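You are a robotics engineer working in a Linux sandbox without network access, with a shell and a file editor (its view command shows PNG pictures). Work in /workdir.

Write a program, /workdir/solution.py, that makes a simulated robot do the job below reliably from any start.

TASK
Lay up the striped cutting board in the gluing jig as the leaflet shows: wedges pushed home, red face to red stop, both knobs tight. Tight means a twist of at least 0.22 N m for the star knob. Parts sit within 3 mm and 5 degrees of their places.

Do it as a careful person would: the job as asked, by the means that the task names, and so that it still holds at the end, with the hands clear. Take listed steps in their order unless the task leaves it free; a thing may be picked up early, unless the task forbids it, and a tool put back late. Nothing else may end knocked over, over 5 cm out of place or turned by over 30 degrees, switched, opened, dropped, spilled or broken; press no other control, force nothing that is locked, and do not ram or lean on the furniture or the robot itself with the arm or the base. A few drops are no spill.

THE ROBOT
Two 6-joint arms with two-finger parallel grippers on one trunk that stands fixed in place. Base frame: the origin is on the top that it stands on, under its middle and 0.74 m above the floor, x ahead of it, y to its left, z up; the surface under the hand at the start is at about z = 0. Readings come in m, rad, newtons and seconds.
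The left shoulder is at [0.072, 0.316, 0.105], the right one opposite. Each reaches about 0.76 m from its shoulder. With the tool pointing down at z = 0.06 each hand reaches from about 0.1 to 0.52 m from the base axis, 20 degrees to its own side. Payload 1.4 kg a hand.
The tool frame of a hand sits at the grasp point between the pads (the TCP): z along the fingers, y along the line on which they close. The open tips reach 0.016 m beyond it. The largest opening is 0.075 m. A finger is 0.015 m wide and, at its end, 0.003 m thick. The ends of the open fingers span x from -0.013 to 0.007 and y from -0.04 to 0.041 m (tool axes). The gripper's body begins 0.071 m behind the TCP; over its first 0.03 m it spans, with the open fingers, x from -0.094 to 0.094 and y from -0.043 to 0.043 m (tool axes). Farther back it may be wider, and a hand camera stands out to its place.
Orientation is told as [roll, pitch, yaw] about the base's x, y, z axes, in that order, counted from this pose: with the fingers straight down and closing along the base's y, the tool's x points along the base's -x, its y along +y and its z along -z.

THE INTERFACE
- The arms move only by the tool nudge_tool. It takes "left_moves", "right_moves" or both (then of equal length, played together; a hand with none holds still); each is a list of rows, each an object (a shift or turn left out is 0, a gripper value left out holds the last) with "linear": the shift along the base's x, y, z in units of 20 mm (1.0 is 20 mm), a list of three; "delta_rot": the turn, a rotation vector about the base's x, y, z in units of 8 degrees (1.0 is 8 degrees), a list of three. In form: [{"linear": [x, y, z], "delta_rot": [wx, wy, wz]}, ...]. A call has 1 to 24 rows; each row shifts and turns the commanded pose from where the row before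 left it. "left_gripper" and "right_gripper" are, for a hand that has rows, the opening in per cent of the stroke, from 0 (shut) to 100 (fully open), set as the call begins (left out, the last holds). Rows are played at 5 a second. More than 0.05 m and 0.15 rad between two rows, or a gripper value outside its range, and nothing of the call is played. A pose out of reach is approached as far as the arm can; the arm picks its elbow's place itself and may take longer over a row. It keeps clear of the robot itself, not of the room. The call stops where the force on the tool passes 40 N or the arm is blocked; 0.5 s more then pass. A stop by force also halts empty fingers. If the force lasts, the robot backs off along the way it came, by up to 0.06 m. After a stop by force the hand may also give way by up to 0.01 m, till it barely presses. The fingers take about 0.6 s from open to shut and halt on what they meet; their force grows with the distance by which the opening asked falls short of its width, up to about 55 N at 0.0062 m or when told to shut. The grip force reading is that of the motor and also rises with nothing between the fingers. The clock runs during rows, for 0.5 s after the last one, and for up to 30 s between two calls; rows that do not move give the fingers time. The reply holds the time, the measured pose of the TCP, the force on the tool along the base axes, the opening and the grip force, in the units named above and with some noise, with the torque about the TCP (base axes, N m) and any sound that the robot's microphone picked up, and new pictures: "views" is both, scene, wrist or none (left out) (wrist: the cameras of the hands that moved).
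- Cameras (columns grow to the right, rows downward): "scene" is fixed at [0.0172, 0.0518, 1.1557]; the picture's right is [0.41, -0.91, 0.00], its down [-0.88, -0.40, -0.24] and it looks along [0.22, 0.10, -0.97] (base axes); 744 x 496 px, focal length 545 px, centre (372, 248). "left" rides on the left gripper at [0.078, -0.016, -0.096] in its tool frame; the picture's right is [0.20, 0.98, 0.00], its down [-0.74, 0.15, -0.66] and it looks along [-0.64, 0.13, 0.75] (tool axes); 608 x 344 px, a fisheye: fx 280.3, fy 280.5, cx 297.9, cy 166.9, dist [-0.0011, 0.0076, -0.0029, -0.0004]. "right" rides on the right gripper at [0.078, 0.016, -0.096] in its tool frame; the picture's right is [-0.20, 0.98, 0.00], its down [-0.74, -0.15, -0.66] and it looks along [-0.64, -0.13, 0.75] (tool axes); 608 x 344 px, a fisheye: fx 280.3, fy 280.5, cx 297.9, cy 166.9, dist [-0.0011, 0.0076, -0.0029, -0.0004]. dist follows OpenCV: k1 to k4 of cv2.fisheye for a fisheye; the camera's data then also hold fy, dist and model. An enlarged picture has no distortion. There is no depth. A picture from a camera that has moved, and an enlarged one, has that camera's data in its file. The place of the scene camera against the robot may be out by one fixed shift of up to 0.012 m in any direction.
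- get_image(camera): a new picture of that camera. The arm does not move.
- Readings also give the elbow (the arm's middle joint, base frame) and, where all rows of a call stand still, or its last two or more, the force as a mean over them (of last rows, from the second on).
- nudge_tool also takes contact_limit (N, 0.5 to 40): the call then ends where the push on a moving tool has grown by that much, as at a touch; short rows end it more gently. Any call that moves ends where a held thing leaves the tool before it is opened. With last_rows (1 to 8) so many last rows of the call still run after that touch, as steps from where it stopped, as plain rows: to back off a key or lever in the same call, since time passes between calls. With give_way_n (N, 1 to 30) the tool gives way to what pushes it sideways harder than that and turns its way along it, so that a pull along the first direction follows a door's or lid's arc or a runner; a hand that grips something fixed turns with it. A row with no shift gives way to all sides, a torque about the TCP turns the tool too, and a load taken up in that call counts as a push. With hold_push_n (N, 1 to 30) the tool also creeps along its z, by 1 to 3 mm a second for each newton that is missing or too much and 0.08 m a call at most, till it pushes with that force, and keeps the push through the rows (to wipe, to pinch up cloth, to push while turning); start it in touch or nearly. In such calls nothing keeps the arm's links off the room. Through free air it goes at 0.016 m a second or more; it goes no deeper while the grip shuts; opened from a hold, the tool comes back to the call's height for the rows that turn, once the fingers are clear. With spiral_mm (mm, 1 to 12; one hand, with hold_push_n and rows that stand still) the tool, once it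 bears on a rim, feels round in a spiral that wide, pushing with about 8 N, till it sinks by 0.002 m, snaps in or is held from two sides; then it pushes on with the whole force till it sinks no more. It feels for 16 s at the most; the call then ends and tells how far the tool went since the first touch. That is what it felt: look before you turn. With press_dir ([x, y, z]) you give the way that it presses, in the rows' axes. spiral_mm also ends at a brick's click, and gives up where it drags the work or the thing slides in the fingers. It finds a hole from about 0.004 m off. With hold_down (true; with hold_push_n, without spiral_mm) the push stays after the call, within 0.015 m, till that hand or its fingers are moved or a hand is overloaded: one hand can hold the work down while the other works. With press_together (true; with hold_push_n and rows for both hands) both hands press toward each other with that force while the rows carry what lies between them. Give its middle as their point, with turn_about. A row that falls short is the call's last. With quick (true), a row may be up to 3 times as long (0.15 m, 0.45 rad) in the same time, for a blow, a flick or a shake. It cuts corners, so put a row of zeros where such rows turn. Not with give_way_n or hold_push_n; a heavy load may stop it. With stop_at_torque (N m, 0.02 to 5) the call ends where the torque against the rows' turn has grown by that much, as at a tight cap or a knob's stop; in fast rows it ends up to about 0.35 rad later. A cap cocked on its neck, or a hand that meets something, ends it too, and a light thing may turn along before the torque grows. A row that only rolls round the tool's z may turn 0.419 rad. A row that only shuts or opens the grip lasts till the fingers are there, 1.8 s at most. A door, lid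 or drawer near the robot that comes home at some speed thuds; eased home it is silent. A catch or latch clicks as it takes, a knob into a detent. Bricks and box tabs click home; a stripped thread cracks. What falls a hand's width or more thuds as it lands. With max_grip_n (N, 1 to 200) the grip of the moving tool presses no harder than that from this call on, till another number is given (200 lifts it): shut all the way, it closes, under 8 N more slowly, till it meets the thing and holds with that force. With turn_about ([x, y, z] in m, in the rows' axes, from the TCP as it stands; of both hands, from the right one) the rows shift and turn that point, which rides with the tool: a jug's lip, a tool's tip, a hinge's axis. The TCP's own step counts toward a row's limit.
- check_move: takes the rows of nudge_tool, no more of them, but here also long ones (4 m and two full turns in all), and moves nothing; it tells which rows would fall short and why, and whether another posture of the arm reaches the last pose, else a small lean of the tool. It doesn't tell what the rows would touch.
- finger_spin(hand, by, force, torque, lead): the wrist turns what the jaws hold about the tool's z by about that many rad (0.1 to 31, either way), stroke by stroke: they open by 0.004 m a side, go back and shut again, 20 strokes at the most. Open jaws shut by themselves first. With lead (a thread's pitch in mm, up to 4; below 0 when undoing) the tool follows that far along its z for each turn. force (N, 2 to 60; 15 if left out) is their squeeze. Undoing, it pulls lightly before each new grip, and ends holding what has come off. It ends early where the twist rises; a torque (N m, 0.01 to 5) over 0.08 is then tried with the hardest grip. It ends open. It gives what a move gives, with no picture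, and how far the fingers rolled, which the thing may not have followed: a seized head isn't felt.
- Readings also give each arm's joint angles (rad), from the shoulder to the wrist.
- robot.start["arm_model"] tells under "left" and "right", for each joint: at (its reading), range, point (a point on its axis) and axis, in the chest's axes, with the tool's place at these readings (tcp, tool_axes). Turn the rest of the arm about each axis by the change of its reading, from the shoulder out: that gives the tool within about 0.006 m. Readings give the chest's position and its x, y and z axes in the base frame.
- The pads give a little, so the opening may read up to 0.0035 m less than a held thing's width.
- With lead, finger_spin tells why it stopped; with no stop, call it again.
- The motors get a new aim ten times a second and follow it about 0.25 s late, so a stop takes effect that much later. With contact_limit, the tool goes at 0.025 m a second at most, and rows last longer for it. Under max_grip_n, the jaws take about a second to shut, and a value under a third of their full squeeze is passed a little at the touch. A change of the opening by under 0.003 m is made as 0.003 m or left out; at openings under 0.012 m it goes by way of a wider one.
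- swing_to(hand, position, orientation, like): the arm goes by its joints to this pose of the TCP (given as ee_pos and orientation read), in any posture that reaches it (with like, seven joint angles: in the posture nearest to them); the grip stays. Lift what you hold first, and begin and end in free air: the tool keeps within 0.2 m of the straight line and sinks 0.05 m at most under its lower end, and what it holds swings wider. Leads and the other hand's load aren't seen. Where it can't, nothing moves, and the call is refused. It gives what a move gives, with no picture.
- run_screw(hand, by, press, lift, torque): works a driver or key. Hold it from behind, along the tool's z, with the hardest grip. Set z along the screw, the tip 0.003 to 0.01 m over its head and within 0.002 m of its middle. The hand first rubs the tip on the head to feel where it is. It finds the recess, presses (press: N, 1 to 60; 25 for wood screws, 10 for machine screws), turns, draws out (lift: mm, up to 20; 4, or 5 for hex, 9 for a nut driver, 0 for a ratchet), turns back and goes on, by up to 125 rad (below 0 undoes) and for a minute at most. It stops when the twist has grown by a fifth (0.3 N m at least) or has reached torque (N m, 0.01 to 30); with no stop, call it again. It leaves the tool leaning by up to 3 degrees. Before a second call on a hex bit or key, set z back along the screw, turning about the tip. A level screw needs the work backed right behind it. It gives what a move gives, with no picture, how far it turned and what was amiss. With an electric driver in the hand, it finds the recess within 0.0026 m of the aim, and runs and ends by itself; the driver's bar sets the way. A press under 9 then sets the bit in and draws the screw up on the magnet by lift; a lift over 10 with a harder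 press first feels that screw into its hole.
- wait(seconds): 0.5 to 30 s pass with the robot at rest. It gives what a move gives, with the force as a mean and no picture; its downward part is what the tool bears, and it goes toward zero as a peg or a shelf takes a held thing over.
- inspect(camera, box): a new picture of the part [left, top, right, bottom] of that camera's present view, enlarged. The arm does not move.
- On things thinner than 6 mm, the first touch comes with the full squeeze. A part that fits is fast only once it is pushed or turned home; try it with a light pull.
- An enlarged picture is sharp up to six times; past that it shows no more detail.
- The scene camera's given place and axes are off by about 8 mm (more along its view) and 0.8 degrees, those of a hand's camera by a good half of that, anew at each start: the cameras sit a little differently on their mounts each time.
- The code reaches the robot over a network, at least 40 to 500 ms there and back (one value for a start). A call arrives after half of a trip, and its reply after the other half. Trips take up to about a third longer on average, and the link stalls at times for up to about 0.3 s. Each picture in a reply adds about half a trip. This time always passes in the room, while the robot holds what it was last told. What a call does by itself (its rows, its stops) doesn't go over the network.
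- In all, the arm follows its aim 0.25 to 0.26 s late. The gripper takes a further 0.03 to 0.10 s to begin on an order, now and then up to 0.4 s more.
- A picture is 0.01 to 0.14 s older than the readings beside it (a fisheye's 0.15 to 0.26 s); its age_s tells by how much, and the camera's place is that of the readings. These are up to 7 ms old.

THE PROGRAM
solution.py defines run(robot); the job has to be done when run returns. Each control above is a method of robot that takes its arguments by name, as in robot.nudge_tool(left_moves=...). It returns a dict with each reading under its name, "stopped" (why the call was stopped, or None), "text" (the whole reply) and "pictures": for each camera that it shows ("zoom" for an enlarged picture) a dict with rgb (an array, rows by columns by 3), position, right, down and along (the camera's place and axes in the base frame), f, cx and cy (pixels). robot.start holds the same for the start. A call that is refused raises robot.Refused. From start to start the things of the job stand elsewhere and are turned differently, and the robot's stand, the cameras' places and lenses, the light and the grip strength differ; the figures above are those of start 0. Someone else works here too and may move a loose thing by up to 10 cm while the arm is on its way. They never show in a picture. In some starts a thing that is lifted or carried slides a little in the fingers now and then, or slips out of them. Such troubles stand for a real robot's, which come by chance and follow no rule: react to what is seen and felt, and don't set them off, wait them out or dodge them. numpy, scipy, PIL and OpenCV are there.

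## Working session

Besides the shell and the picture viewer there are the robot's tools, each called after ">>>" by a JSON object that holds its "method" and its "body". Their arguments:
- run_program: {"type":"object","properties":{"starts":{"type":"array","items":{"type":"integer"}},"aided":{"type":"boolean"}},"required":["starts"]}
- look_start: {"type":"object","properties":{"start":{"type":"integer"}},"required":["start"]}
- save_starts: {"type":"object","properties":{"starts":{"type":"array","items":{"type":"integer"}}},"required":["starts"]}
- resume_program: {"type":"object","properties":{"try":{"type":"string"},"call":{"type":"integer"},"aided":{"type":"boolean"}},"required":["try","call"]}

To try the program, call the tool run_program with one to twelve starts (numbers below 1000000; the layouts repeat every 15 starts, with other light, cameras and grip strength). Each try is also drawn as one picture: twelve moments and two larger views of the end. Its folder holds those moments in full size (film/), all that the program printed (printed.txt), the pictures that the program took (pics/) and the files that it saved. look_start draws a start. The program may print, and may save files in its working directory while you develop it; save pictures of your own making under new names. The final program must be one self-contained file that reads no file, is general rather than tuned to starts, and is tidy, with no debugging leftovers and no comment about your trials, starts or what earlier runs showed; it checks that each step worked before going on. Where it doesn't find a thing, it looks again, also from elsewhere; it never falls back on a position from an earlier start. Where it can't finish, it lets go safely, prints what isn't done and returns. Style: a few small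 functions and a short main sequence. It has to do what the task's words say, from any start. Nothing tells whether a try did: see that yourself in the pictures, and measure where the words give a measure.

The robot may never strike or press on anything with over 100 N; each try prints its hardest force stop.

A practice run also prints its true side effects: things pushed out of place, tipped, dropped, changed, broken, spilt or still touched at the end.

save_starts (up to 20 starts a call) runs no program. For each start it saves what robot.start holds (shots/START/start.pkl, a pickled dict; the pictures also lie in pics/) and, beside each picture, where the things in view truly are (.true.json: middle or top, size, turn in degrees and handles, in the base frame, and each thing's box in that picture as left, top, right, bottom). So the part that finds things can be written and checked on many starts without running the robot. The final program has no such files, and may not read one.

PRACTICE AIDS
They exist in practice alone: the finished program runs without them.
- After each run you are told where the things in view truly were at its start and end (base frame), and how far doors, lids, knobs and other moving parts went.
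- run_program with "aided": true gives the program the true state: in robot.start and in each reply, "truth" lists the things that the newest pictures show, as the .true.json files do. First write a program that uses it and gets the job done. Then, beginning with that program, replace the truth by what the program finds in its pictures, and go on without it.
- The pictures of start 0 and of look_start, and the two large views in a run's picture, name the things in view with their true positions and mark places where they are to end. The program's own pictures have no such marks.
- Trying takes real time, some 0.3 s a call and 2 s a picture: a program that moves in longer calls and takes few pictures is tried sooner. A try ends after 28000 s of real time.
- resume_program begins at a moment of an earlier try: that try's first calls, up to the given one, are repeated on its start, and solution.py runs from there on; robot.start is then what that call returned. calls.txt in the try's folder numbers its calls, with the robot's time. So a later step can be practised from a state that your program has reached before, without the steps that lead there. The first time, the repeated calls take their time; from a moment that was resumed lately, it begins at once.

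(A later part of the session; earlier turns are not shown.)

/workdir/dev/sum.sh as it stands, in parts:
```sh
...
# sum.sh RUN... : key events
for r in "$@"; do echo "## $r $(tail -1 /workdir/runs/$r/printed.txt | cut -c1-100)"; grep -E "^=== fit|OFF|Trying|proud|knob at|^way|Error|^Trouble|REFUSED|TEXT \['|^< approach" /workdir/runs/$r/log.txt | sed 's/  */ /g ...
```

```bash
cd /workdir; for s in 45 56 49 52; do echo "## $s"; grep -E "^=== fit|Trying|FORCED|HUNT|^< approach|^> put_down|Error" runs/035_start$s/log.txt | sed 's/  */ /g;s/< approach cpu//' | cut -c1-150 | awk '/=== fit/{n++} {a[NR]=$0} END{for(i=1;i<=NR;i++)print a[i]}' | tail -n 44; done
```

```text
## 45
HUNT 0.87 [488.12 550.3 8.93] [-0. -1. 0.01] ('true', [0.491, 0.553, 0.009], 78.0, 90)
Trying again: the maple does not come into the right hold.
HUNT 0.83 [487.35 551.18 8.12] [0. 1. 0.02] ('true', [0.491, 0.553, 0.009], 78.0, 90)
 0.6 ('cost 31.6', 'left', array([ -1.74, -13.35, 15. , 89.76, -7.85, -7.85]), np.int64(58))
> put_down left
HUNT 0.77 [476.97 534.09 8.26] [-0.01 1. -0.01] ('true', [0.48, 0.537, 0.009], 86.0, 90)
 0.7 ('cost 30.9', 'left', array([-25. , -13.5 , 15. , 90.01, -0. , -0. ]), np.int64(58))
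> put_down left
HUNT 0.88 [486.33 558.99 7.82] [ 0.01 -1. -0.01] ('true', [0.489, 0.562, 0.009], 88.0, 90)
 1.6 ('cost 32.0', 'left', array([-50. , -13.5 , 15. , 90.01, -0. , -0. ]), np.int64(58))
> put_down left
HUNT 0.87 [467.72 548.09 8.63] [ 0.01 -1. -0.01] ('true', [0.471, 0.551, 0.009], 64.0, 90)
 0.7 ('cost 30.6', 'left', array([-25. , -13.5 , 15. , 90.01, -0. , -0. ]), np.int64(58))
> put_down left
HUNT 0.87 [479.59 539.81 10.25] [0. 1. 0.] ('true', [0.482, 0.543, 0.009], 49.0, 90)
Trying again: the maple does not come into the right hold.
HUNT 0.86 [478.78 540.38 8.36] [ 0. -1. -0.] ('true', [0.482, 0.543, 0.009], 49.0, 90)
 0.6 ('cost 31.4', 'left', array([ -1.74, -13.35, 15. , 89.76, -7.85, -7.85]), np.int64(58))
> put_down left
HUNT 0.88 [492. 562.39 8.27] [-0. -1. -0.02] ('true', [0.496, 0.564, 0.009], 148.0, 90)
 0.9 ('cost 31.0', 'left', array([ 0. , -13.5 , 15. , 90.01, -0. , -0. ]), np.int64(58))
> put_down left
HUNT 0.87 [443.5 564.42 8.65] [0. 1. 0.01] ('true', [0.447, 0.567, 0.009], 108.0, 90)
 0.9 ('cost 30.6', 'left', array([ 0. , -13.5 , 15. , 90.01, -0. , -0. ]), np.int64(58))
> put_down left
HUNT 0.88 [451.32 565.38 8.96] [0. 1. 0.02] ('true', [0.455, 0.567, 0.009], 157.0, 90)
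 0.8 ('cost 30.5', 'left', array([ 0. , -13.5 , 15. , 90.01, -0. , -0. ]), np.int64(58))
> put_down left
HUNT 0.88 [461.02 566.7 8.73] [-0.01 -1. 0.01] ('true', [0.464, 0.569, 0.009], 95.0, 90)
Trying again: the maple does not come into the right hold.
HUNT 0.88 [460.22 567.88 8.42] [ 0.01 -1. -0.01] ('true', [0.464, 0.569, 0.009], 95.0, 90)
 0.7 ('cost 30.9', 'left', array([-25. , -13.5 , 15. , 90.01, -0. , -0. ]), np.int64(58))
> put_down left
HUNT 0.87 [477.02 548.99 8.67] [-0. 1. -0.01] ('true', [0.48, 0.552, 0.009], 58.0, 90)
 0.6 ('cost 31.5', 'left', array([ -1.74, -13.35, 15. , 89.76, -7.85, -7.85]), np.int64(58))
> put_down left
HUNT 0.87 [477.84 535.96 8.65] [-0. 1. 0.] ('true', [0.481, 0.539, 0.009], 63.0, 90)
 0.7 ('cost 30.7', 'left', array([-25. , -13.5 , 15. , 90.01, -0. , -0. ]), np.int64(58))
> put_down left
HUNT 0.80 [436.79 554.07 8.15] [-0.01 1. -0.02] ('true', [0.441, 0.556, 0.009], -69.0, 90)
 0.9 ('cost 30.6', 'left', array([ 0. , -13.5 , 15. , 90.01, -0. , -0. ]), np.int64(58))
> put_down left
HUNT 0.87 [494.24 570.36 8.47] [ 0. -1. -0.02] ('true', [0.498, 0.572, 0.009], -25.0, 90)
Trying again: the maple does not come into the right hold.
## 56
=== fit cherry
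 1.0 ('cost 0.4', 'left', array([22., 0., 27., 0., 0., 0.]), np.int64(56))
=== fit maple
 1.6 ('cost 0.2', 'left', array([22., 0., 27., 0., 0., 0.]), np.int64(46))
=== fit walnut
 3.0 ('cost 0.2', 'left', array([22., 0., 27., 0., 0., 0.]), np.int64(58))
=== fit padauk
 1.1 ('cost 0.3', 'left', array([22., 0., 27., 0., 0., 0.]), np.int64(42))
FORCED DROP padauk [346.29 269.34 119.66]
Trying again: forced drop.
HUNT 0.86 [321.56 270.71 30.07] [-0.04 -1. 0. ] ('true', [0.321, 0.272, 0.031], 77.0, 91)
 1.3 ('cost 31.0', 'left', array([ 0. , -14.5 , 15. , 90.01, -0. , -0. ]), np.int64(48))
> put_down left
IndexError: tuple index out of range
## 49
=== fit cherry
 1.1 ('cost 0.4', 'left', array([22., 0., 27., 0., 0., 0.]), np.int64(56))
=== fit maple
 2.0 ('cost 4.6', 'left', array([22. , -1.91, 26.82, 11. , -0. , -0. ]), np.int64(36))
Trying again: the left arm stopped in row 3 (left hand): the force on the tool passed its limit at 55 N (the readings are from after the stop); the co
HUNT 0.87 [187.67 162.4 15.51] [0. 0. 1.] ('true', [0.192, 0.163, 0.015], -79.0, 0)
 2.0 ('cost 4.6', 'left', array([22. , -1.91, 26.82, 11. , -0. , -0. ]), np.int64(36))
Trying again: the left arm stopped in row 2 (left hand): the force on the tool passed its limit at 42 N (the readings are from after the stop); the co
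HUNT 0.86 [188.48 162.5 15.84] [-0. -0. -1.] ('true', [0.192, 0.163, 0.015], -79.0, 0)
 2.0 ('cost 4.6', 'left', array([22. , -1.91, 26.82, 11. , -0. , -0. ]), np.int64(36))
Trying again: the left arm stopped in row 2 (left hand): the force on the tool passed its limit at 42 N (the readings are from after the stop); the co
HUNT 0.86 [187.78 162.75 15.47] [-0. 0. 1.] ('true', [0.192, 0.163, 0.015], -79.0, 0)
 2.0 ('cost 4.6', 'left', array([22. , -1.91, 26.82, 11. , -0. , -0. ]), np.int64(36))
Trying again: the left arm stopped in row 3 (left hand): the force on the tool passed its limit at 41 N (the readings are from after the stop); the co
HUNT 0.86 [187.07 162.28 15.17] [-0. -0. 1.] ('true', [0.192, 0.163, 0.015], -79.0, 0)
 2.1 ('cost 4.6', 'left', array([22. , -1.91, 26.82, 11. , -0. , -0. ]), np.int64(36))
Trying again: the left arm stopped in row 2 (left hand): the force on the tool passed its limit at 42 N (the readings are from after the stop); the co
HUNT 0.86 [187.44 162.6 15.54] [ 0. -0. 1.] ('true', [0.192, 0.163, 0.015], -79.0, 0)
 1.9 ('cost 4.6', 'left', array([22. , -1.91, 26.82, 11. , -0. , -0. ]), np.int64(36))
Trying again: the left arm stopped in row 3 (left hand): the force on the tool passed its limit at 40 N (the readings are from after the stop); the co
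HUNT 0.85 [187.48 162.85 15.83] [0. 0. 1.] ('true', [0.192, 0.163, 0.015], -79.0, 0)
 2.0 ('cost 4.6', 'left', array([22. , -1.91, 26.82, 11. , -0. , -0. ]), np.int64(36))
Trying again: the left arm stopped in row 3 (left hand): the force on the tool passed its limit at 40 N (the readings are from after the stop); the co
HUNT 0.82 [187.33 162.22 14.91] [-0.01 -0. 1. ] ('true', [0.192, 0.163, 0.015], -79.0, 0)
 2.0 ('cost 4.6', 'left', array([22. , -1.91, 26.82, 11. , -0. , -0. ]), np.int64(36))
Trying again: the left arm stopped in row 3 (left hand): the force on the tool passed its limit at 41 N (the readings are from after the stop); the co
## 52
> put_down left
 1.0 ('cost 1.4', 'left', array([ 20.26, 0. , 26.85, 0. , -10. , 0. ]), np.int64(46))
=== fit cherry
 2.6 ('cost 32.0', 'left', array([ -7.07, 0. , 24.07, 0. , -45. , 0. ]), np.int64(56))
Trying again: the cherry has slipped out.
HUNT 0.88 [638.98 394.59 14.96] [ 0. -0.01 1. ] ('true', [0.641, 0.394, 0.015], -122.0, 0)
 1.7 ('cost 32.7', 'left', array([-30.3 , 1.62, 25.32, -10.71, -31.9 , 3.07]), np.int64(56))
> put_down left
 0.8 ('cost 1.5', 'left', array([ 20.26, 0. , 26.85, 0. , -10. , 0. ]), np.int64(56))
=== fit wedge
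 1.3 ('cost 27.0', 'right', array([ 0. , 0. , 60. , 0. , -0. , 180.01]), np.int64(48))
> put_down right
 1.2 ('cost 0.4', 'left', array([ 0., 0., 60., 0., 0., 0.]), np.int64(58))
=== fit wedge
 1.0 ('cost 27.5', 'left', array([ 0. , 0. , 60. , -0. , -0. , -90.01]), np.int64(66))
> put_down left
 0.7 ('cost 0.6', 'left', array([ 0., 0., 60., 0., 0., 0.]), np.int64(58))
FORCED DROP wedge [163.37 131.03 124.54]
Trying again: forced drop.
HUNT 0.52 [217.27 130.73 15.4 ] [-0.96 0.06 -0.29] ('true', [0.215, 0.134, 0.019], -78.0, 90)
HUNT 0.72 [211.38 132.86 18.36] [-1. -0.02 -0.01] ('true', [0.215, 0.134, 0.019], -78.0, 90)
 1.4 ('cost 38.2', 'right', array([ -10. , 0. , 50. , 127.29, -0. , -127.29]), np.int64(48))
> put_down right
Trying again: the wedge has slipped out.
HUNT 0.77 [ -4.82 102.4 15.94] [-0.01 -1. 0.01] ('true', [-0.001, 0.104, 0.015], -46.0, 90)
 2.6 ('cost 42.6', 'right', array([ -0. , -9.27, 46.25, 85.16, 85.16, -57.44]), np.int64(56))
Trying again: a finger has landed on something at the wedge.
HUNT 0.79 [ -5.89 101.74 15.77] [ 0.01 -1. -0.02] ('true', [-0.001, 0.104, 0.015], -46.0, 90)
 1.7 ('cost 43.8', 'left', array([ -0. , -9.27, 31.25, 85.16, 85.16, -57.44]), np.int64(66))
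Trying again: a finger has landed on something at the wedge.
HUNT 0.82 [ -5.33 101.9 15.75] [-0.01 -1. 0.02] ('true', [-0.001, 0.104, 0.015], -46.0, 90)
 1.9 ('cost 42.0', 'left', array([ -0. , -9.27, 46.25, 85.16, 85.16, -57.44]), np.int64(56))
Trying again: a finger has landed on something at the wedge.
HUNT 0.50 [ -7.22 103.22 19.33] [ 0.27 0.96 -0.12] ('true', [-0.001, 0.104, 0.015], -46.0, 90)
HUNT 0.82 [ -6.16 102.08 16.06] [-0.01 -1. 0.02] ('true', [-0.001, 0.104, 0.015], -46.0, 90)
 1.3 ('cost 42.0', 'left', array([ -0. , -9.27, 46.25, 85.16, 85.16, -57.44]), np.int64(56))
Trying again: a finger has landed on something at the wedge.
HUNT 0.00 [-13.38 100.37 11.06] [ 0.8 -0.02 0.6 ] ('true', [-0.001, 0.104, 0.015], -46.0, 90)
HUNT 0.81 [ -5.55 102.21 15.26] [ 0. -1. 0.02] ('true', [-0.001, 0.104, 0.015], -46.0, 90)
 1.4 ('cost 42.0', 'left', array([ -0. , -9.27, 46.25, 85.16, 85.16, -57.44]), np.int64(56))
Trying again: a finger has landed on something at the wedge.
HUNT 0.81 [ -5.64 102.06 16.21] [ 0. -1. 0.02] ('true', [-0.001, 0.104, 0.015], -46.0, 90)
 1.5 ('cost 42.0', 'left', array([ -0. , -9.27, 46.25, 85.16, 85.16, -57.44]), np.int64(56))
Trying again: a finger has landed on something at the wedge.
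```

```bash
cd /workdir; R=runs/035_start49; n=$(grep -n "Trying again" $R/log.txt | head -1 | cut -d: -f1); sed -n "$((n-32)),$((n+8))p" $R/log.txt | grep -v measure | cut -c1-190; ls $R/film; grep -A12 IndexError runs/035_start56/log.txt | head -3; grep -B14 IndexError runs/035_start56/log.txt | cut -c1-170
```

```text
> pick  maple
> approach  maple
  #85 197.9 nudge {'left_moves': 5, 'left_gripper': 100.0} [0.4099, 0.3098, 0.1327] F [-5.2, 0.1, -1.2] gap 0.075 
  #86 198.8 swing {'hand': 'left'} [0.4101, 0.3095, 0.1329] F [-0.2, -0.1, 0.7] gap 0.075 
  #87 202.4 nudge {'left_moves': 14} [0.1958, 0.1425, 0.1185] F [2.5, -2.6, 1.3] gap 0.075 
  #88 203.3 nudge {'left_moves': 1, 'views': 'wrist'} [0.1958, 0.1425, 0.1184] F [2.0, -2.4, 1.6] gap 0.075 
  #89 207.1 nudge {'left_moves': 10} [0.1938, 0.1435, 0.0641] F [-1.3, -0.2, 9.2] gap 0.075 
    miss [-1.91  3.72  6.41] [ 0.9  -0.11  0.07] dq [-0.3  -0.62 -0.8   2.22  0.54  0.34]
  #90 207.9 nudge {'left_moves': 1, 'views': 'wrist'} [0.1938, 0.1435, 0.0641] F [-2.1, -1.2, 9.1] gap 0.075 
< approach cpu 2.0 ('cost 4.6', 'left', array([22.  , -1.91, 26.82, 11.  , -0.  , -0.  ]), np.int64(36))
  #91 210.8 nudge {'left_moves': 5, 'left_gripper': 48.0} [0.2062, 0.1447, 0.066] F [1.4, -0.1, 8.4] gap 0.036 
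  #92 212.1 nudge {'left_moves': 3} [0.2063, 0.1446, 0.0657] F [-0.4, -0.3, 14.5] gap 0.036 
    miss [10.52  4.76 14.7 ] [ 1.67 -3.9  -0.13] dq [-0.07 -1.05 -1.75  2.3   4.24 -0.33]
  #93 213.5 nudge {'left_moves': 3} [0.2061, 0.1448, 0.0652] F [-0.6, 0.2, 19.8] gap 0.036 
  #94 214.8 nudge {'left_moves': 3} [0.206, 0.1458, 0.0641] F [-2.5, -0.1, 23.4] gap 0.036 
  #95 216.1 nudge {'left_moves': 3} [0.205, 0.1473, 0.0612] F [-3.3, -1.1, 29.3] gap 0.036 
  #96 217.4 nudge {'left_moves': 3} [0.205, 0.1473, 0.061] F [-5.4, -3.3, 33.5] gap 0.036 
  #97 218.7 nudge {'left_moves': 3} [0.205, 0.147, 0.0605] F [-8.9, -1.3, 39.0] gap 0.036 
  #98 220.0 nudge {'left_moves': 3} [0.205, 0.147, 0.0602] F [-10.2, -4.1, 43.5] gap 0.036 
  #99 221.3 nudge {'left_moves': 3} [0.2049, 0.1469, 0.06] F [-11.7, -3.8, 48.5] gap 0.036 
> let_go left
  #101 223.5 swing {'hand': 'left'} [0.2079, 0.1459, 0.0663] F [0.0, -0.1, 0.8] gap 0.0359 
  #102 225.4 nudge {'left_moves': 5, 'left_gripper': 58.53} [0.2078, 0.1458, 0.0663] F [0.7, 1.3, 1.2] gap 0.0439 
  #103 228.3 nudge {'left_moves': 11} [0.2084, 0.1478, 0.1454] F [1.0, 0.3, -3.3] gap 0.0439 
    miss [0.46 0.23 1.17] [-0.1  -0.28 -0.09] dq [-0.01 -0.22 -0.06  0.02  0.19 -0.09]
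  #104 230.2 nudge {'left_moves': 5, 'left_gripper': 100.0} [0.2077, 0.1482, 0.1463] F [0.8, 1.7, -2.8] gap 0.075 
< let_go cpu 0.0 
> let_go right
00_0s.png
01_22s.png
02_56s.png
03_78s.png
04_122s.png
05_160s.png
06_213s.png
07_270s.png
08_340s.png
09_428s.png
10_568s.png
11_693s.png
IndexError: tuple index out of range

=== checkpoint cx call 233
    release(arm, 16 if abs(arm.T[2, 1]) < .5 else 6)
    ~~~~~~~^^^^^^^^^^^^^^^^^^^^^^^^^^^^^^^^^^^^^^^^^
  File "solution.py", line 1604, in g
    t=time.process_time();print('>',f.__name__,*[x.kind if isinstance(x,Thing) else x.side if isinstance(x,Arm) else '' for x in a]);r=f(*a,**k)
                                                                                                                                       ~^^^^^^^^
  File "solution.py", line 1209, in release
    arm.rise(90)
    ~~~~~~~~^^^^
  File "solution.py", line 974, in rise
    self.move(*[T for T in targets if self.solve(T, 0) is not None], step=10)
    ~~~~~~~~~^^^^^^^^^^^^^^^^^^^^^^^^^^^^^^^^^^^^^^^^^^^^^^^^^^^^^^^^^^^^^^^^
  File "solution.py", line 1619, in move
    _move(s,*P,**k);print('    miss',(s.tool()-P[-1])[:3,3],twist(s.tool()@inv(P[-1]))[3:]/DEG,'dq',(s.q-s.goal)/DEG)
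                                               ~^^^^
IndexError: tuple index out of range
```

View /workdir/runs/035_start49/film.png

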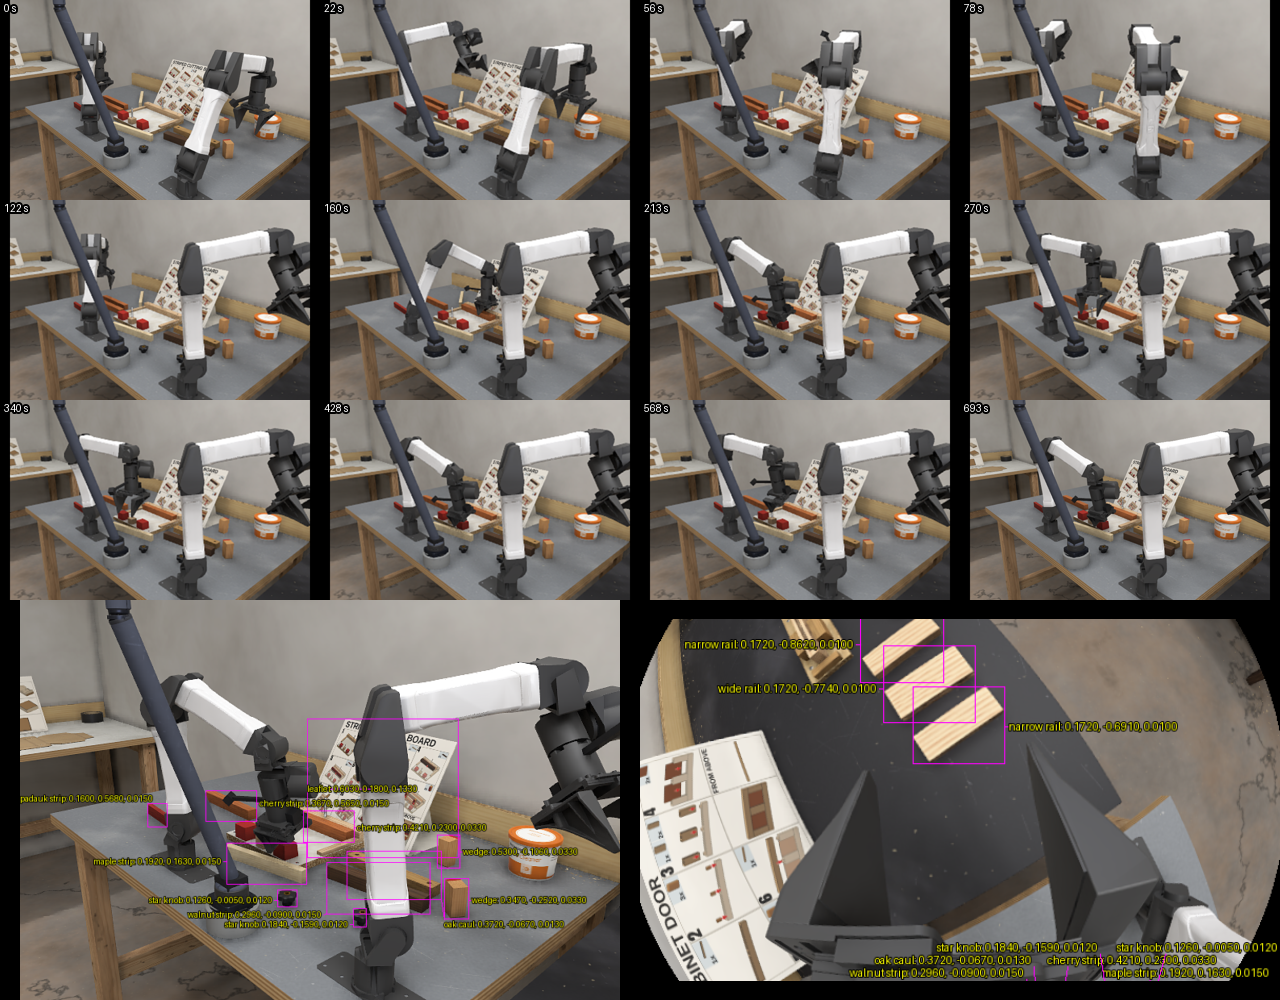

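```bash
cd /workdir; R=runs/035_start45; n=$(grep -n "FORCED" $R/log.txt | head -1 | cut -d: -f1); m=$(tail -n +$n $R/log.txt | grep -n "^> put_down" | sed -n 2p | cut -d: -f1);  sed -n "$((n+m-4)),$((n+m+34))p" $R/log.txt | grep -v -E "measure|seek|fail" | cut -c1-170; ls $R/film
```

```text
< check_hold cpu 0.2 [ -5.17 -11.15  14.61  89.91   0.13  -0.18]
< pick cpu 1.0 
> put_down left
> free_spot left
< free_spot cpu 2.5 
  #301 638.5 swing {'hand': 'left'} [0.4582, 0.5368, 0.1056] F [-2.2, -2.7, -1.1] gap 0.0294 
  #302 642.6 nudge {'left_moves': 17} [0.443, 0.546, 0.1048] F [3.3, 4.3, -1.5] gap 0.0294 
> check_hold left
  #303 643.5 nudge {'left_moves': 1, 'views': 'wrist'} [0.443, 0.546, 0.105] F [2.8, 5.0, -1.6] gap 0.0294 
< check_hold cpu 0.1 [ -4.55 -11.08  14.85  89.92   0.13   0.02]
  #304 647.9 nudge {'left_moves': 17} [0.4446, 0.5485, 0.0283] F [0.1, 0.0, 3.7] gap 0.0294 
    miss [ 0.21 -0.93  5.31] [ 0.11 -1.   -0.88] dq [ 0.06 -0.33 -0.24  0.07 -1.19 -0.22]
> release left 
  #305 649.7 nudge {'left_moves': 5, 'left_gripper': 47.2} [0.4457, 0.5479, 0.0306] F [-0.2, 0.9, 3.2] gap 0.0354 
  #306 650.6 swing {'hand': 'left'} [0.446, 0.5473, 0.0317] F [0.3, -0.2, 1.2] gap 0.0354 
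  #307 653.3 nudge {'left_moves': 10} [0.4191, 0.5525, 0.0401] F [2.4, 2.7, -3.6] gap 0.0356 
    miss [ 1.31 -0.87 -0.01] [ 0.36 -0.24 -0.12] dq [-0.23  0.01  0.2  -0.79  0.07  0.17]
  #308 656.4 nudge {'left_moves': 12} [0.42, 0.5509, 0.1313] F [1.9, -0.6, -2.7] gap 0.0356 
    miss [ 1.84 -1.08  0.16] [ 0.24 -0.08 -0.15] dq [-0.32 -0.    0.03 -0.42  0.17  0.16]
  #309 658.3 nudge {'left_moves': 5, 'left_gripper': 100.0} [0.42, 0.551, 0.1316] F [1.8, -1.0, -2.7] gap 0.0749 
< release cpu 0.0 
< put_down cpu 2.8 
> find  maple
  #310 659.2 swing {'hand': 'left'} [0.4202, 0.5507, 0.1308] F [-0.1, -1.2, -0.3] gap 0.0749 
  #311 664.2 nudge {'left_moves': 21} [0.3754, 0.5996, 0.1499] F [-5.5, -3.7, -2.3] gap 0.0749 
  #312 665.1 nudge {'left_moves': 1, 'views': 'wrist'} [0.3755, 0.5997, 0.1499] F [-3.6, -2.8, -3.1] gap 0.0749 
  #313 666.1 swing {'hand': 'left'} [0.3773, 0.6012, 0.151] F [3.4, 2.6, 1.9] gap 0.0749 
  #314 669.3 nudge {'left_moves': 12} [0.3716, 0.512, 0.1441] F [4.0, 3.4, 0.9] gap 0.0749 
  #315 670.2 nudge {'left_moves': 1, 'views': 'wrist'} [0.3715, 0.5118, 0.1441] F [2.9, 2.6, -0.3] gap 0.0749 
  #316 671.2 swing {'hand': 'left'} [0.3716, 0.5129, 0.1436] F [0.0, 0.4, -0.2] gap 0.0749 
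  #317 675.4 nudge {'left_moves': 17} [0.4845, 0.4526, 0.1482] F [-5.3, -1.6, -2.2] gap 0.0749 
  #318 676.3 nudge {'left_moves': 1, 'views': 'wrist'} [0.4846, 0.4525, 0.1482] F [-6.0, -1.5, -1.4] gap 0.0749 
00_0s.png
01_49s.png
02_153s.png
03_247s.png
04_384s.png
05_728s.png
06_909s.png
07_1247s.png
08_1542s.png
09_1904s.png
10_2605s.png
11_2830s.png
```

```bash
cd /workdir; R=runs/035_start52; n=$(grep -n "cost 38.2" $R/log.txt | head -1 | cut -d: -f1);  sed -n "$((n)),$((n+30))p" $R/log.txt | grep -v -E "measure|seek|fail" | cut -c1-200;  n=$(grep -n "cost 42.6" $R/log.txt | head -1 | cut -d: -f1);  sed -n "$((n)),$((n+14))p" $R/log.txt | grep -v -E "measure|seek|fail" | cut -c1-170; for s in 48 53; do echo "## $s"; grep -E "^=== fit|Trying|FORCED|HUNT|^< approach|^> put_down|Error|^way|knob at" runs/035_start$s/log.txt | sed 's/  */ /g;s/< approach cpu//;s/array//;s/np.int64//' | cut -c1-120 > /tmp/l$s.txt; wc -l /tmp/l$s.txt; done; cat /tmp/l48.txt | head -90
```

```text
< approach cpu 1.4 ('cost 38.2', 'right', array([ -10.  ,    0.  ,   50.  ,  127.29,   -0.  , -127.29]), np.int64(48))
  #538 1235.8 nudge {'right_moves': 5, 'right_gripper': 64.0} [0.2252, 0.138, 0.0545] F [-0.1, -0.2, 2.4] gap 0.048 
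  #539 1237.4 nudge {'right_moves': 3} [0.2246, 0.1358, 0.0514] F [0.8, 4.0, 0.0] gap 0.048 
    miss [ 0.94 -1.14 -1.89] [-0.16 -0.09  0.06] dq [-0.11 -0.06  0.54 -0.37 -0.13  0.17]
    settled 1 [ 0.66  1.35  1.91 -0.17  0.06 -0.06]
  #540 1239.4 nudge {'right_moves': 6} [0.2247, 0.1368, 0.029] F [-0.5, -0.2, 3.5] gap 0.048 
    miss [ 1.16 -0.23  0.46] [ 0.11 -0.17  0.06] dq [-0.11 -0.16  0.21 -0.22 -0.13  0.16]
    settled 0 [ 1.08  0.48 -0.45  0.07  0.19 -0.06]
  #541 1241.5 nudge {'right_moves': 5, 'right_gripper': 0.0} [0.2246, 0.1368, 0.0287] F [0.1, -2.1, 2.9] gap 0.0292 
  #542 1244.7 nudge {'right_moves': 12} [0.2246, 0.1353, 0.1087] F [-1.7, -8.7, -2.8] gap 0.0292 
    miss [ 0.47 -0.22  0.11] [-0.05 -0.    0.11] dq [-0.06  0.02 -0.06  0.08 -0.02  0.18]
> check_hold right 
  #543 1245.7 nudge {'right_moves': 1, 'views': 'wrist'} [0.2245, 0.1353, 0.1088] F [-1.4, -8.7, -3.3] gap 0.0292 
< check_hold cpu 0.1 [  -7.95   -0.49   49.88  126.76   -0.2  -127.31]
< pick cpu 1.5 
> put_down right
> free_spot right
< free_spot cpu 1.2 
  #544 1248.1 swing {'hand': 'right'} [0.2248, 0.1352, 0.1095] F [0.2, 2.0, -0.3] gap 0.0292 
Trying again: the wedge has slipped out.
> let_go left
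  #546 1255.6 swing {'hand': 'left'} [0.1911, 0.5901, 0.314] F [1.1, 1.8, 1.9] gap 0.0746 
  #547 1257.4 nudge {'left_moves': 5, 'left_gripper': 100.0} [0.1911, 0.5901, 0.3138] F [0.9, 0.3, 2.1] gap 0.0746 
  #548 1259.2 nudge {'left_moves': 5, 'left_gripper': 100.0} [0.1911, 0.5901, 0.3137] F [1.2, 0.5, 2.4] gap 0.0746 
< let_go cpu 0.0 
> let_go right
  #549 1260.2 swing {'hand': 'right'} [0.0865, 0.0994, 0.1118] F [-0.1, 0.8, -0.2] gap 0.0 
  #550 1262.4 nudge {'right_moves': 7} [0.0858, 0.0986, 0.1489] F [-1.2, -0.1, -2.5] gap 0.0 
< approach cpu 2.6 ('cost 42.6', 'right', array([ -0.  ,  -9.27,  46.25,  85.16,  85.16, -57.44]), np.int64(56))
  #575 1338.6 nudge {'right_moves': 5, 'right_gripper': 74.67} [-0.0259, 0.102, 0.0546] F [-0.4, -1.5, 1.5] gap 0.0558 
  #576 1339.7 nudge {'right_moves': 3} [-0.0258, 0.102, 0.0546] F [-0.2, -1.2, 0.8] gap 0.0558 
    miss [-2.35 -1.79  1.87] [-0.07  0.25  0.53] dq [ 0.29 -0.21  0.06  0.32  0.19  0.31]
  #577 1341.0 nudge {'right_moves': 3} [-0.0257, 0.102, 0.0544] F [-1.1, -2.9, 1.4] gap 0.0558 
  #578 1342.0 nudge {'right_moves': 3} [-0.0256, 0.102, 0.0544] F [0.0, -2.4, 0.3] gap 0.0558 
  #579 1343.4 nudge {'right_moves': 3} [-0.0255, 0.102, 0.0543] F [-1.2, -4.3, 1.2] gap 0.0558 
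  #580 1344.8 nudge {'right_moves': 3} [-0.0254, 0.102, 0.0542] F [-0.8, -2.8, 0.8] gap 0.0558 
  #581 1346.2 nudge {'right_moves': 3} [-0.0252, 0.102, 0.0544] F [-0.9, -3.9, 0.6] gap 0.0558 
  #582 1347.6 nudge {'right_moves': 3} [-0.0251, 0.102, 0.0544] F [-1.9, -2.9, 0.5] gap 0.0558 
    settled 7 [ 2.55 -0.83 -0.21  0.19  0.31 -0.43]
  #583 1348.6 nudge {'right_moves': 7} [-0.0251, 0.102, 0.0543] F [-0.5, -2.2, 0.6] gap 0.0558 
    miss [-1.51 -1.82 25.13] [-0.16  0.26  0.47] dq [ 0.15 -1.18 -3.56  5.03  0.19  0.38]
Trying again: a finger has landed on something at the wedge.
> let_go left
## 48
94 /tmp/l48.txt
## 53
109 /tmp/l53.txt
=== fit cherry
 1.1 ('cost 0.3', 'left', ([22., 0., 27., 0., 0., 0.]), (56))
=== fit maple
 2.0 ('cost 6.2', 'left', ([20.26, -1.88, 26.67, 10.97, -9.97, -0.96]), (36))
=== fit walnut
 1.0 ('cost 0.3', 'left', ([22., 0., 27., 0., 0., 0.]), (58))
=== fit padauk
 1.1 ('cost 0.0', 'left', ([22., 0., 27., 0., 0., 0.]), (42))
=== fit maple
 1.4 ('cost 6.5', 'left', ([ 22. , 3.75, 26.27, -22. , -0. , 0. ]), (46))
=== fit cherry
 0.7 ('cost 0.4', 'left', ([22., 0., 27., 0., 0., 0.]), (56))
FORCED DROP cherry [350.1 335.66 133.02]
Trying again: forced drop.
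HUNT 0.86 [352.51 381.21 44.97] [ 0.23 -0.39 0.89] ('true', [0.355, 0.387, 0.046], 155.0, 25)
 0.9 ('cost 0.5', 'left', ([22., 0., 27., 0., 0., 0.]), (56))
=== fit wedge
 0.9 ('cost 1.0', 'left', ([ 0., 0., 60., 0., 0., 0.]), (58))
=== fit wedge
 1.6 ('cost 9.8', 'left', ([ 0. , -5.3 , 58.48, 32. , -0. , -0. ]), (58))
> put_down left
 0.7 ('cost 0.9', 'left', ([ 0., 0., 60., 0., 0., 0.]), (58))
FORCED DROP wedge [278.85 140.53 149.27]
Trying again: forced drop.
HUNT 0.76 [331.76 -17.76 13.8 ] [ 0.01 -1. 0.02] ('true', [0.335, -0.009, 0.015], 38.0, 90)
 1.0 ('cost 35.1', 'right', ([ -0. , -7.88, 56.16, 40.59, 40.59, -83.21]), (66))
> put_down right
 1.0 ('cost 0.5', 'left', ([ 0., 0., 60., 0., 0., 0.]), (58))
=== fit caul
 1.6 ('cost 26.5', 'right', ([ 0., 0., 23., 0., 0., 0.]), (60))
> put_down right
 1.2 ('cost 1.5', 'left', ([-58.74, 0. , 22.85, 0. , -10. , 0. ]), (60))
Trying again: the caul has caught on something.
> put_down left
HUNT 0.86 [266.94 -7.65 11.38] [-0.01 -0. 1. ] ('true', [0.272, -0.002, 0.013], -82.0, 0)
 1.0 ('cost 0.5', 'left', ([-57., 0., 23., 0., 0., 0.]), (60))
=== fit knob
 1.0 ('cost 26.6', 'right', ([ 0., 0., 24., 0., 0., 0.]), np.float64(65.2))
> put_down right
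 0.9 ('cost 2.2', 'left', ([ 1.74, 0. , 23.85, 0. , 10. , 0. ]), np.float64(65.2))
knob at 0 [ 0.07 0.16 -2.5 0. -0. 0.01]
Trying again: the knob has caught on something.
> put_down left
HUNT 0.69 [146.38 191.94 9.14] [ 0.07 -0.03 1. ] ('true', [0.15, 0.199, 0.012], 29.0, 0)
 1.0 ('cost 0.3', 'left', ([ 0., 0., 24., 0., 0., 0.]), np.float64(65.2))
knob at 0 [-0.21 -0.22 -0.88 0. -0.01 0. ]
knob at circ [ 1.46 0.63 -6.79 0.01 0. -0. ]
way (0, 60, -60)
=== fit knob
 0.7 ('cost 26.9', 'right', ([ 0., 0., 24., 0., 0., 0.]), np.float64(65.2))
> put_down right
 0.9 ('cost 4.2', 'left', ([ -5.3 , 0. , 22.48, 0. , -32. , 0. ]), np.float64(65.2))
Trying again: the knob is not in the hand as it should be.
> put_down left
HUNT 0.86 [391.39 -72.48 9.73] [0.01 0.01 1. ] ('true', [0.395, -0.066, 0.012], 21.0, 0)
 0.9 ('cost 2.2', 'left', ([ 1.74, 0. , 23.85, 0. , 10. , 0. ]), np.float64(65.2))
FORCED DROP knob [441.26 204.61 163.84]
Trying again: forced drop.
HUNT 0.00 [476.36 133.42 43.07] [-0.49 -0.69 -0.54] ('true', [0.478, 0.136, 0.018], 89.0, 90)
HUNT 0.00 [248.31 208.59 101.89] [ 0.29 0.18 -0.94] ('true', [0.247, 0.23, 0.084], 40.0, 0)
HUNT 0.00 [472.32 134.31 7.8 ] [-0.68 -0.73 -0.01] ('true', [0.478, 0.136, 0.018], 89.0, 90)
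HUNT 0.00 [245.22 215.16 102.45] [ 0.05 -0.01 -1. ] ('true', [0.247, 0.23, 0.084], 40.0, 0)
HUNT 0.00 [460.21 97.63 60.78] [-0.74 -0.22 0.64] ('true', [0.478, 0.136, 0.018], 89.0, 90)
Trying again: the knob is not to be seen.
HUNT 0.00 [688.6 -8.12 76. ] [-0.11 -0.95 0.3 ] ('true', [0.478, 0.136, 0.018], 89.0, 90)
HUNT 0.00 [481.29 136.36 30.85] [ 0.02 -0.83 -0.56] ('true', [0.478, 0.136, 0.018], 89.0, 90)
HUNT 0.00 [475.89 239.16 7.03] [-0.66 -0.71 0.23] ('true', [0.478, 0.136, 0.018], 89.0, 90)
HUNT 0.00 [482.16 137.03 35.82] [-0.36 -0.72 -0.59] ('true', [0.478, 0.136, 0.018], 89.0, 90)
HUNT 0.00 [325.98 292. 71.91] [-0.93 -0.34 -0.11] ('true', [0.247, 0.23, 0.084], 40.0, 0)
Trying again: the knob is not to be seen.
HUNT 0.00 [460.31 75.54 46.12] [ 0.11 0.99 -0.12] ('true', [0.478, 0.136, 0.018], 89.0, 90)
HUNT 0.00 [250.44 201.35 95.91] [-0.83 0.02 -0.56] ('true', [0.247, 0.23, 0.084], 40.0, 0)
HUNT 0.00 [472.36 134.97 9.73] [-0.96 0.26 -0.01] ('true', [0.478, 0.136, 0.018], 89.0, 90)
HUNT 0.00 [280.79 -32.76 17.56] [ 0.37 -0.41 -0.83] ('true', [0.478, 0.136, 0.018], 89.0, 90)
HUNT 0.00 [ 46.24 -31.63 94.63] [-0.21 0.33 -0.92] ('true', [0.247, 0.23, 0.084], 40.0, 0)
Trying again: the knob is not to be seen.
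HUNT 0.00 [ 68.91 195.95 21.12] [ 0.82 -0.23 -0.52] ('true', [0.247, 0.23, 0.084], 40.0, 0)
HUNT 0.00 [ 25.72 342.31 26.27] [ 0.35 0.86 -0.38] ('true', [0.247, 0.23, 0.084], 40.0, 0)
HUNT 0.00 [477.1 241.2 4.74] [-0.41 0.89 0.19] ('true', [0.478, 0.136, 0.018], 89.0, 90)
HUNT 0.00 [520.24 90.97 112.46] [-0.92 0.37 -0.15] ('true', [0.478, 0.136, 0.018], 89.0, 90)
HUNT 0.00 [495.61 266.94 21.52] [-0.37 -0.68 -0.63] ('true', [0.478, 0.136, 0.018], 89.0, 90)
Trying again: the knob is not to be seen.
HUNT 0.00 [533.24 124.72 109.18] [-0.88 -0.35 -0.34] ('true', [0.478, 0.136, 0.018], 89.0, 90)
HUNT 0.00 [470.42 116.92 64.93] [-0.62 -0.55 -0.56] ('true', [0.478, 0.136, 0.018], 89.0, 90)
HUNT 0.00 [472.74 137.41 11.59] [-1. 0.05 0.01] ('true', [0.478, 0.136, 0.018], 89.0, 90)
HUNT 0.00 [244.32 215.76 104.58] [-0.25 -0.01 -0.97] ('true', [0.247, 0.23, 0.084], 40.0, 0)
HUNT 0.00 [272.14 258.65 54.7 ] [ 0.29 -0.02 -0.96] ('true', [0.247, 0.23, 0.084], 40.0, 0)
Trying again: the knob is not to be seen.
HUNT 0.00 [265.93 258.69 48.47] [-0.07 -0.54 -0.84] ('true', [0.247, 0.23, 0.084], 40.0, 0)
HUNT 0.00 [450.27 230.24 92.48] [ 0.66 0.7 -0.28] ('true', [0.478, 0.136, 0.018], 89.0, 90)
```

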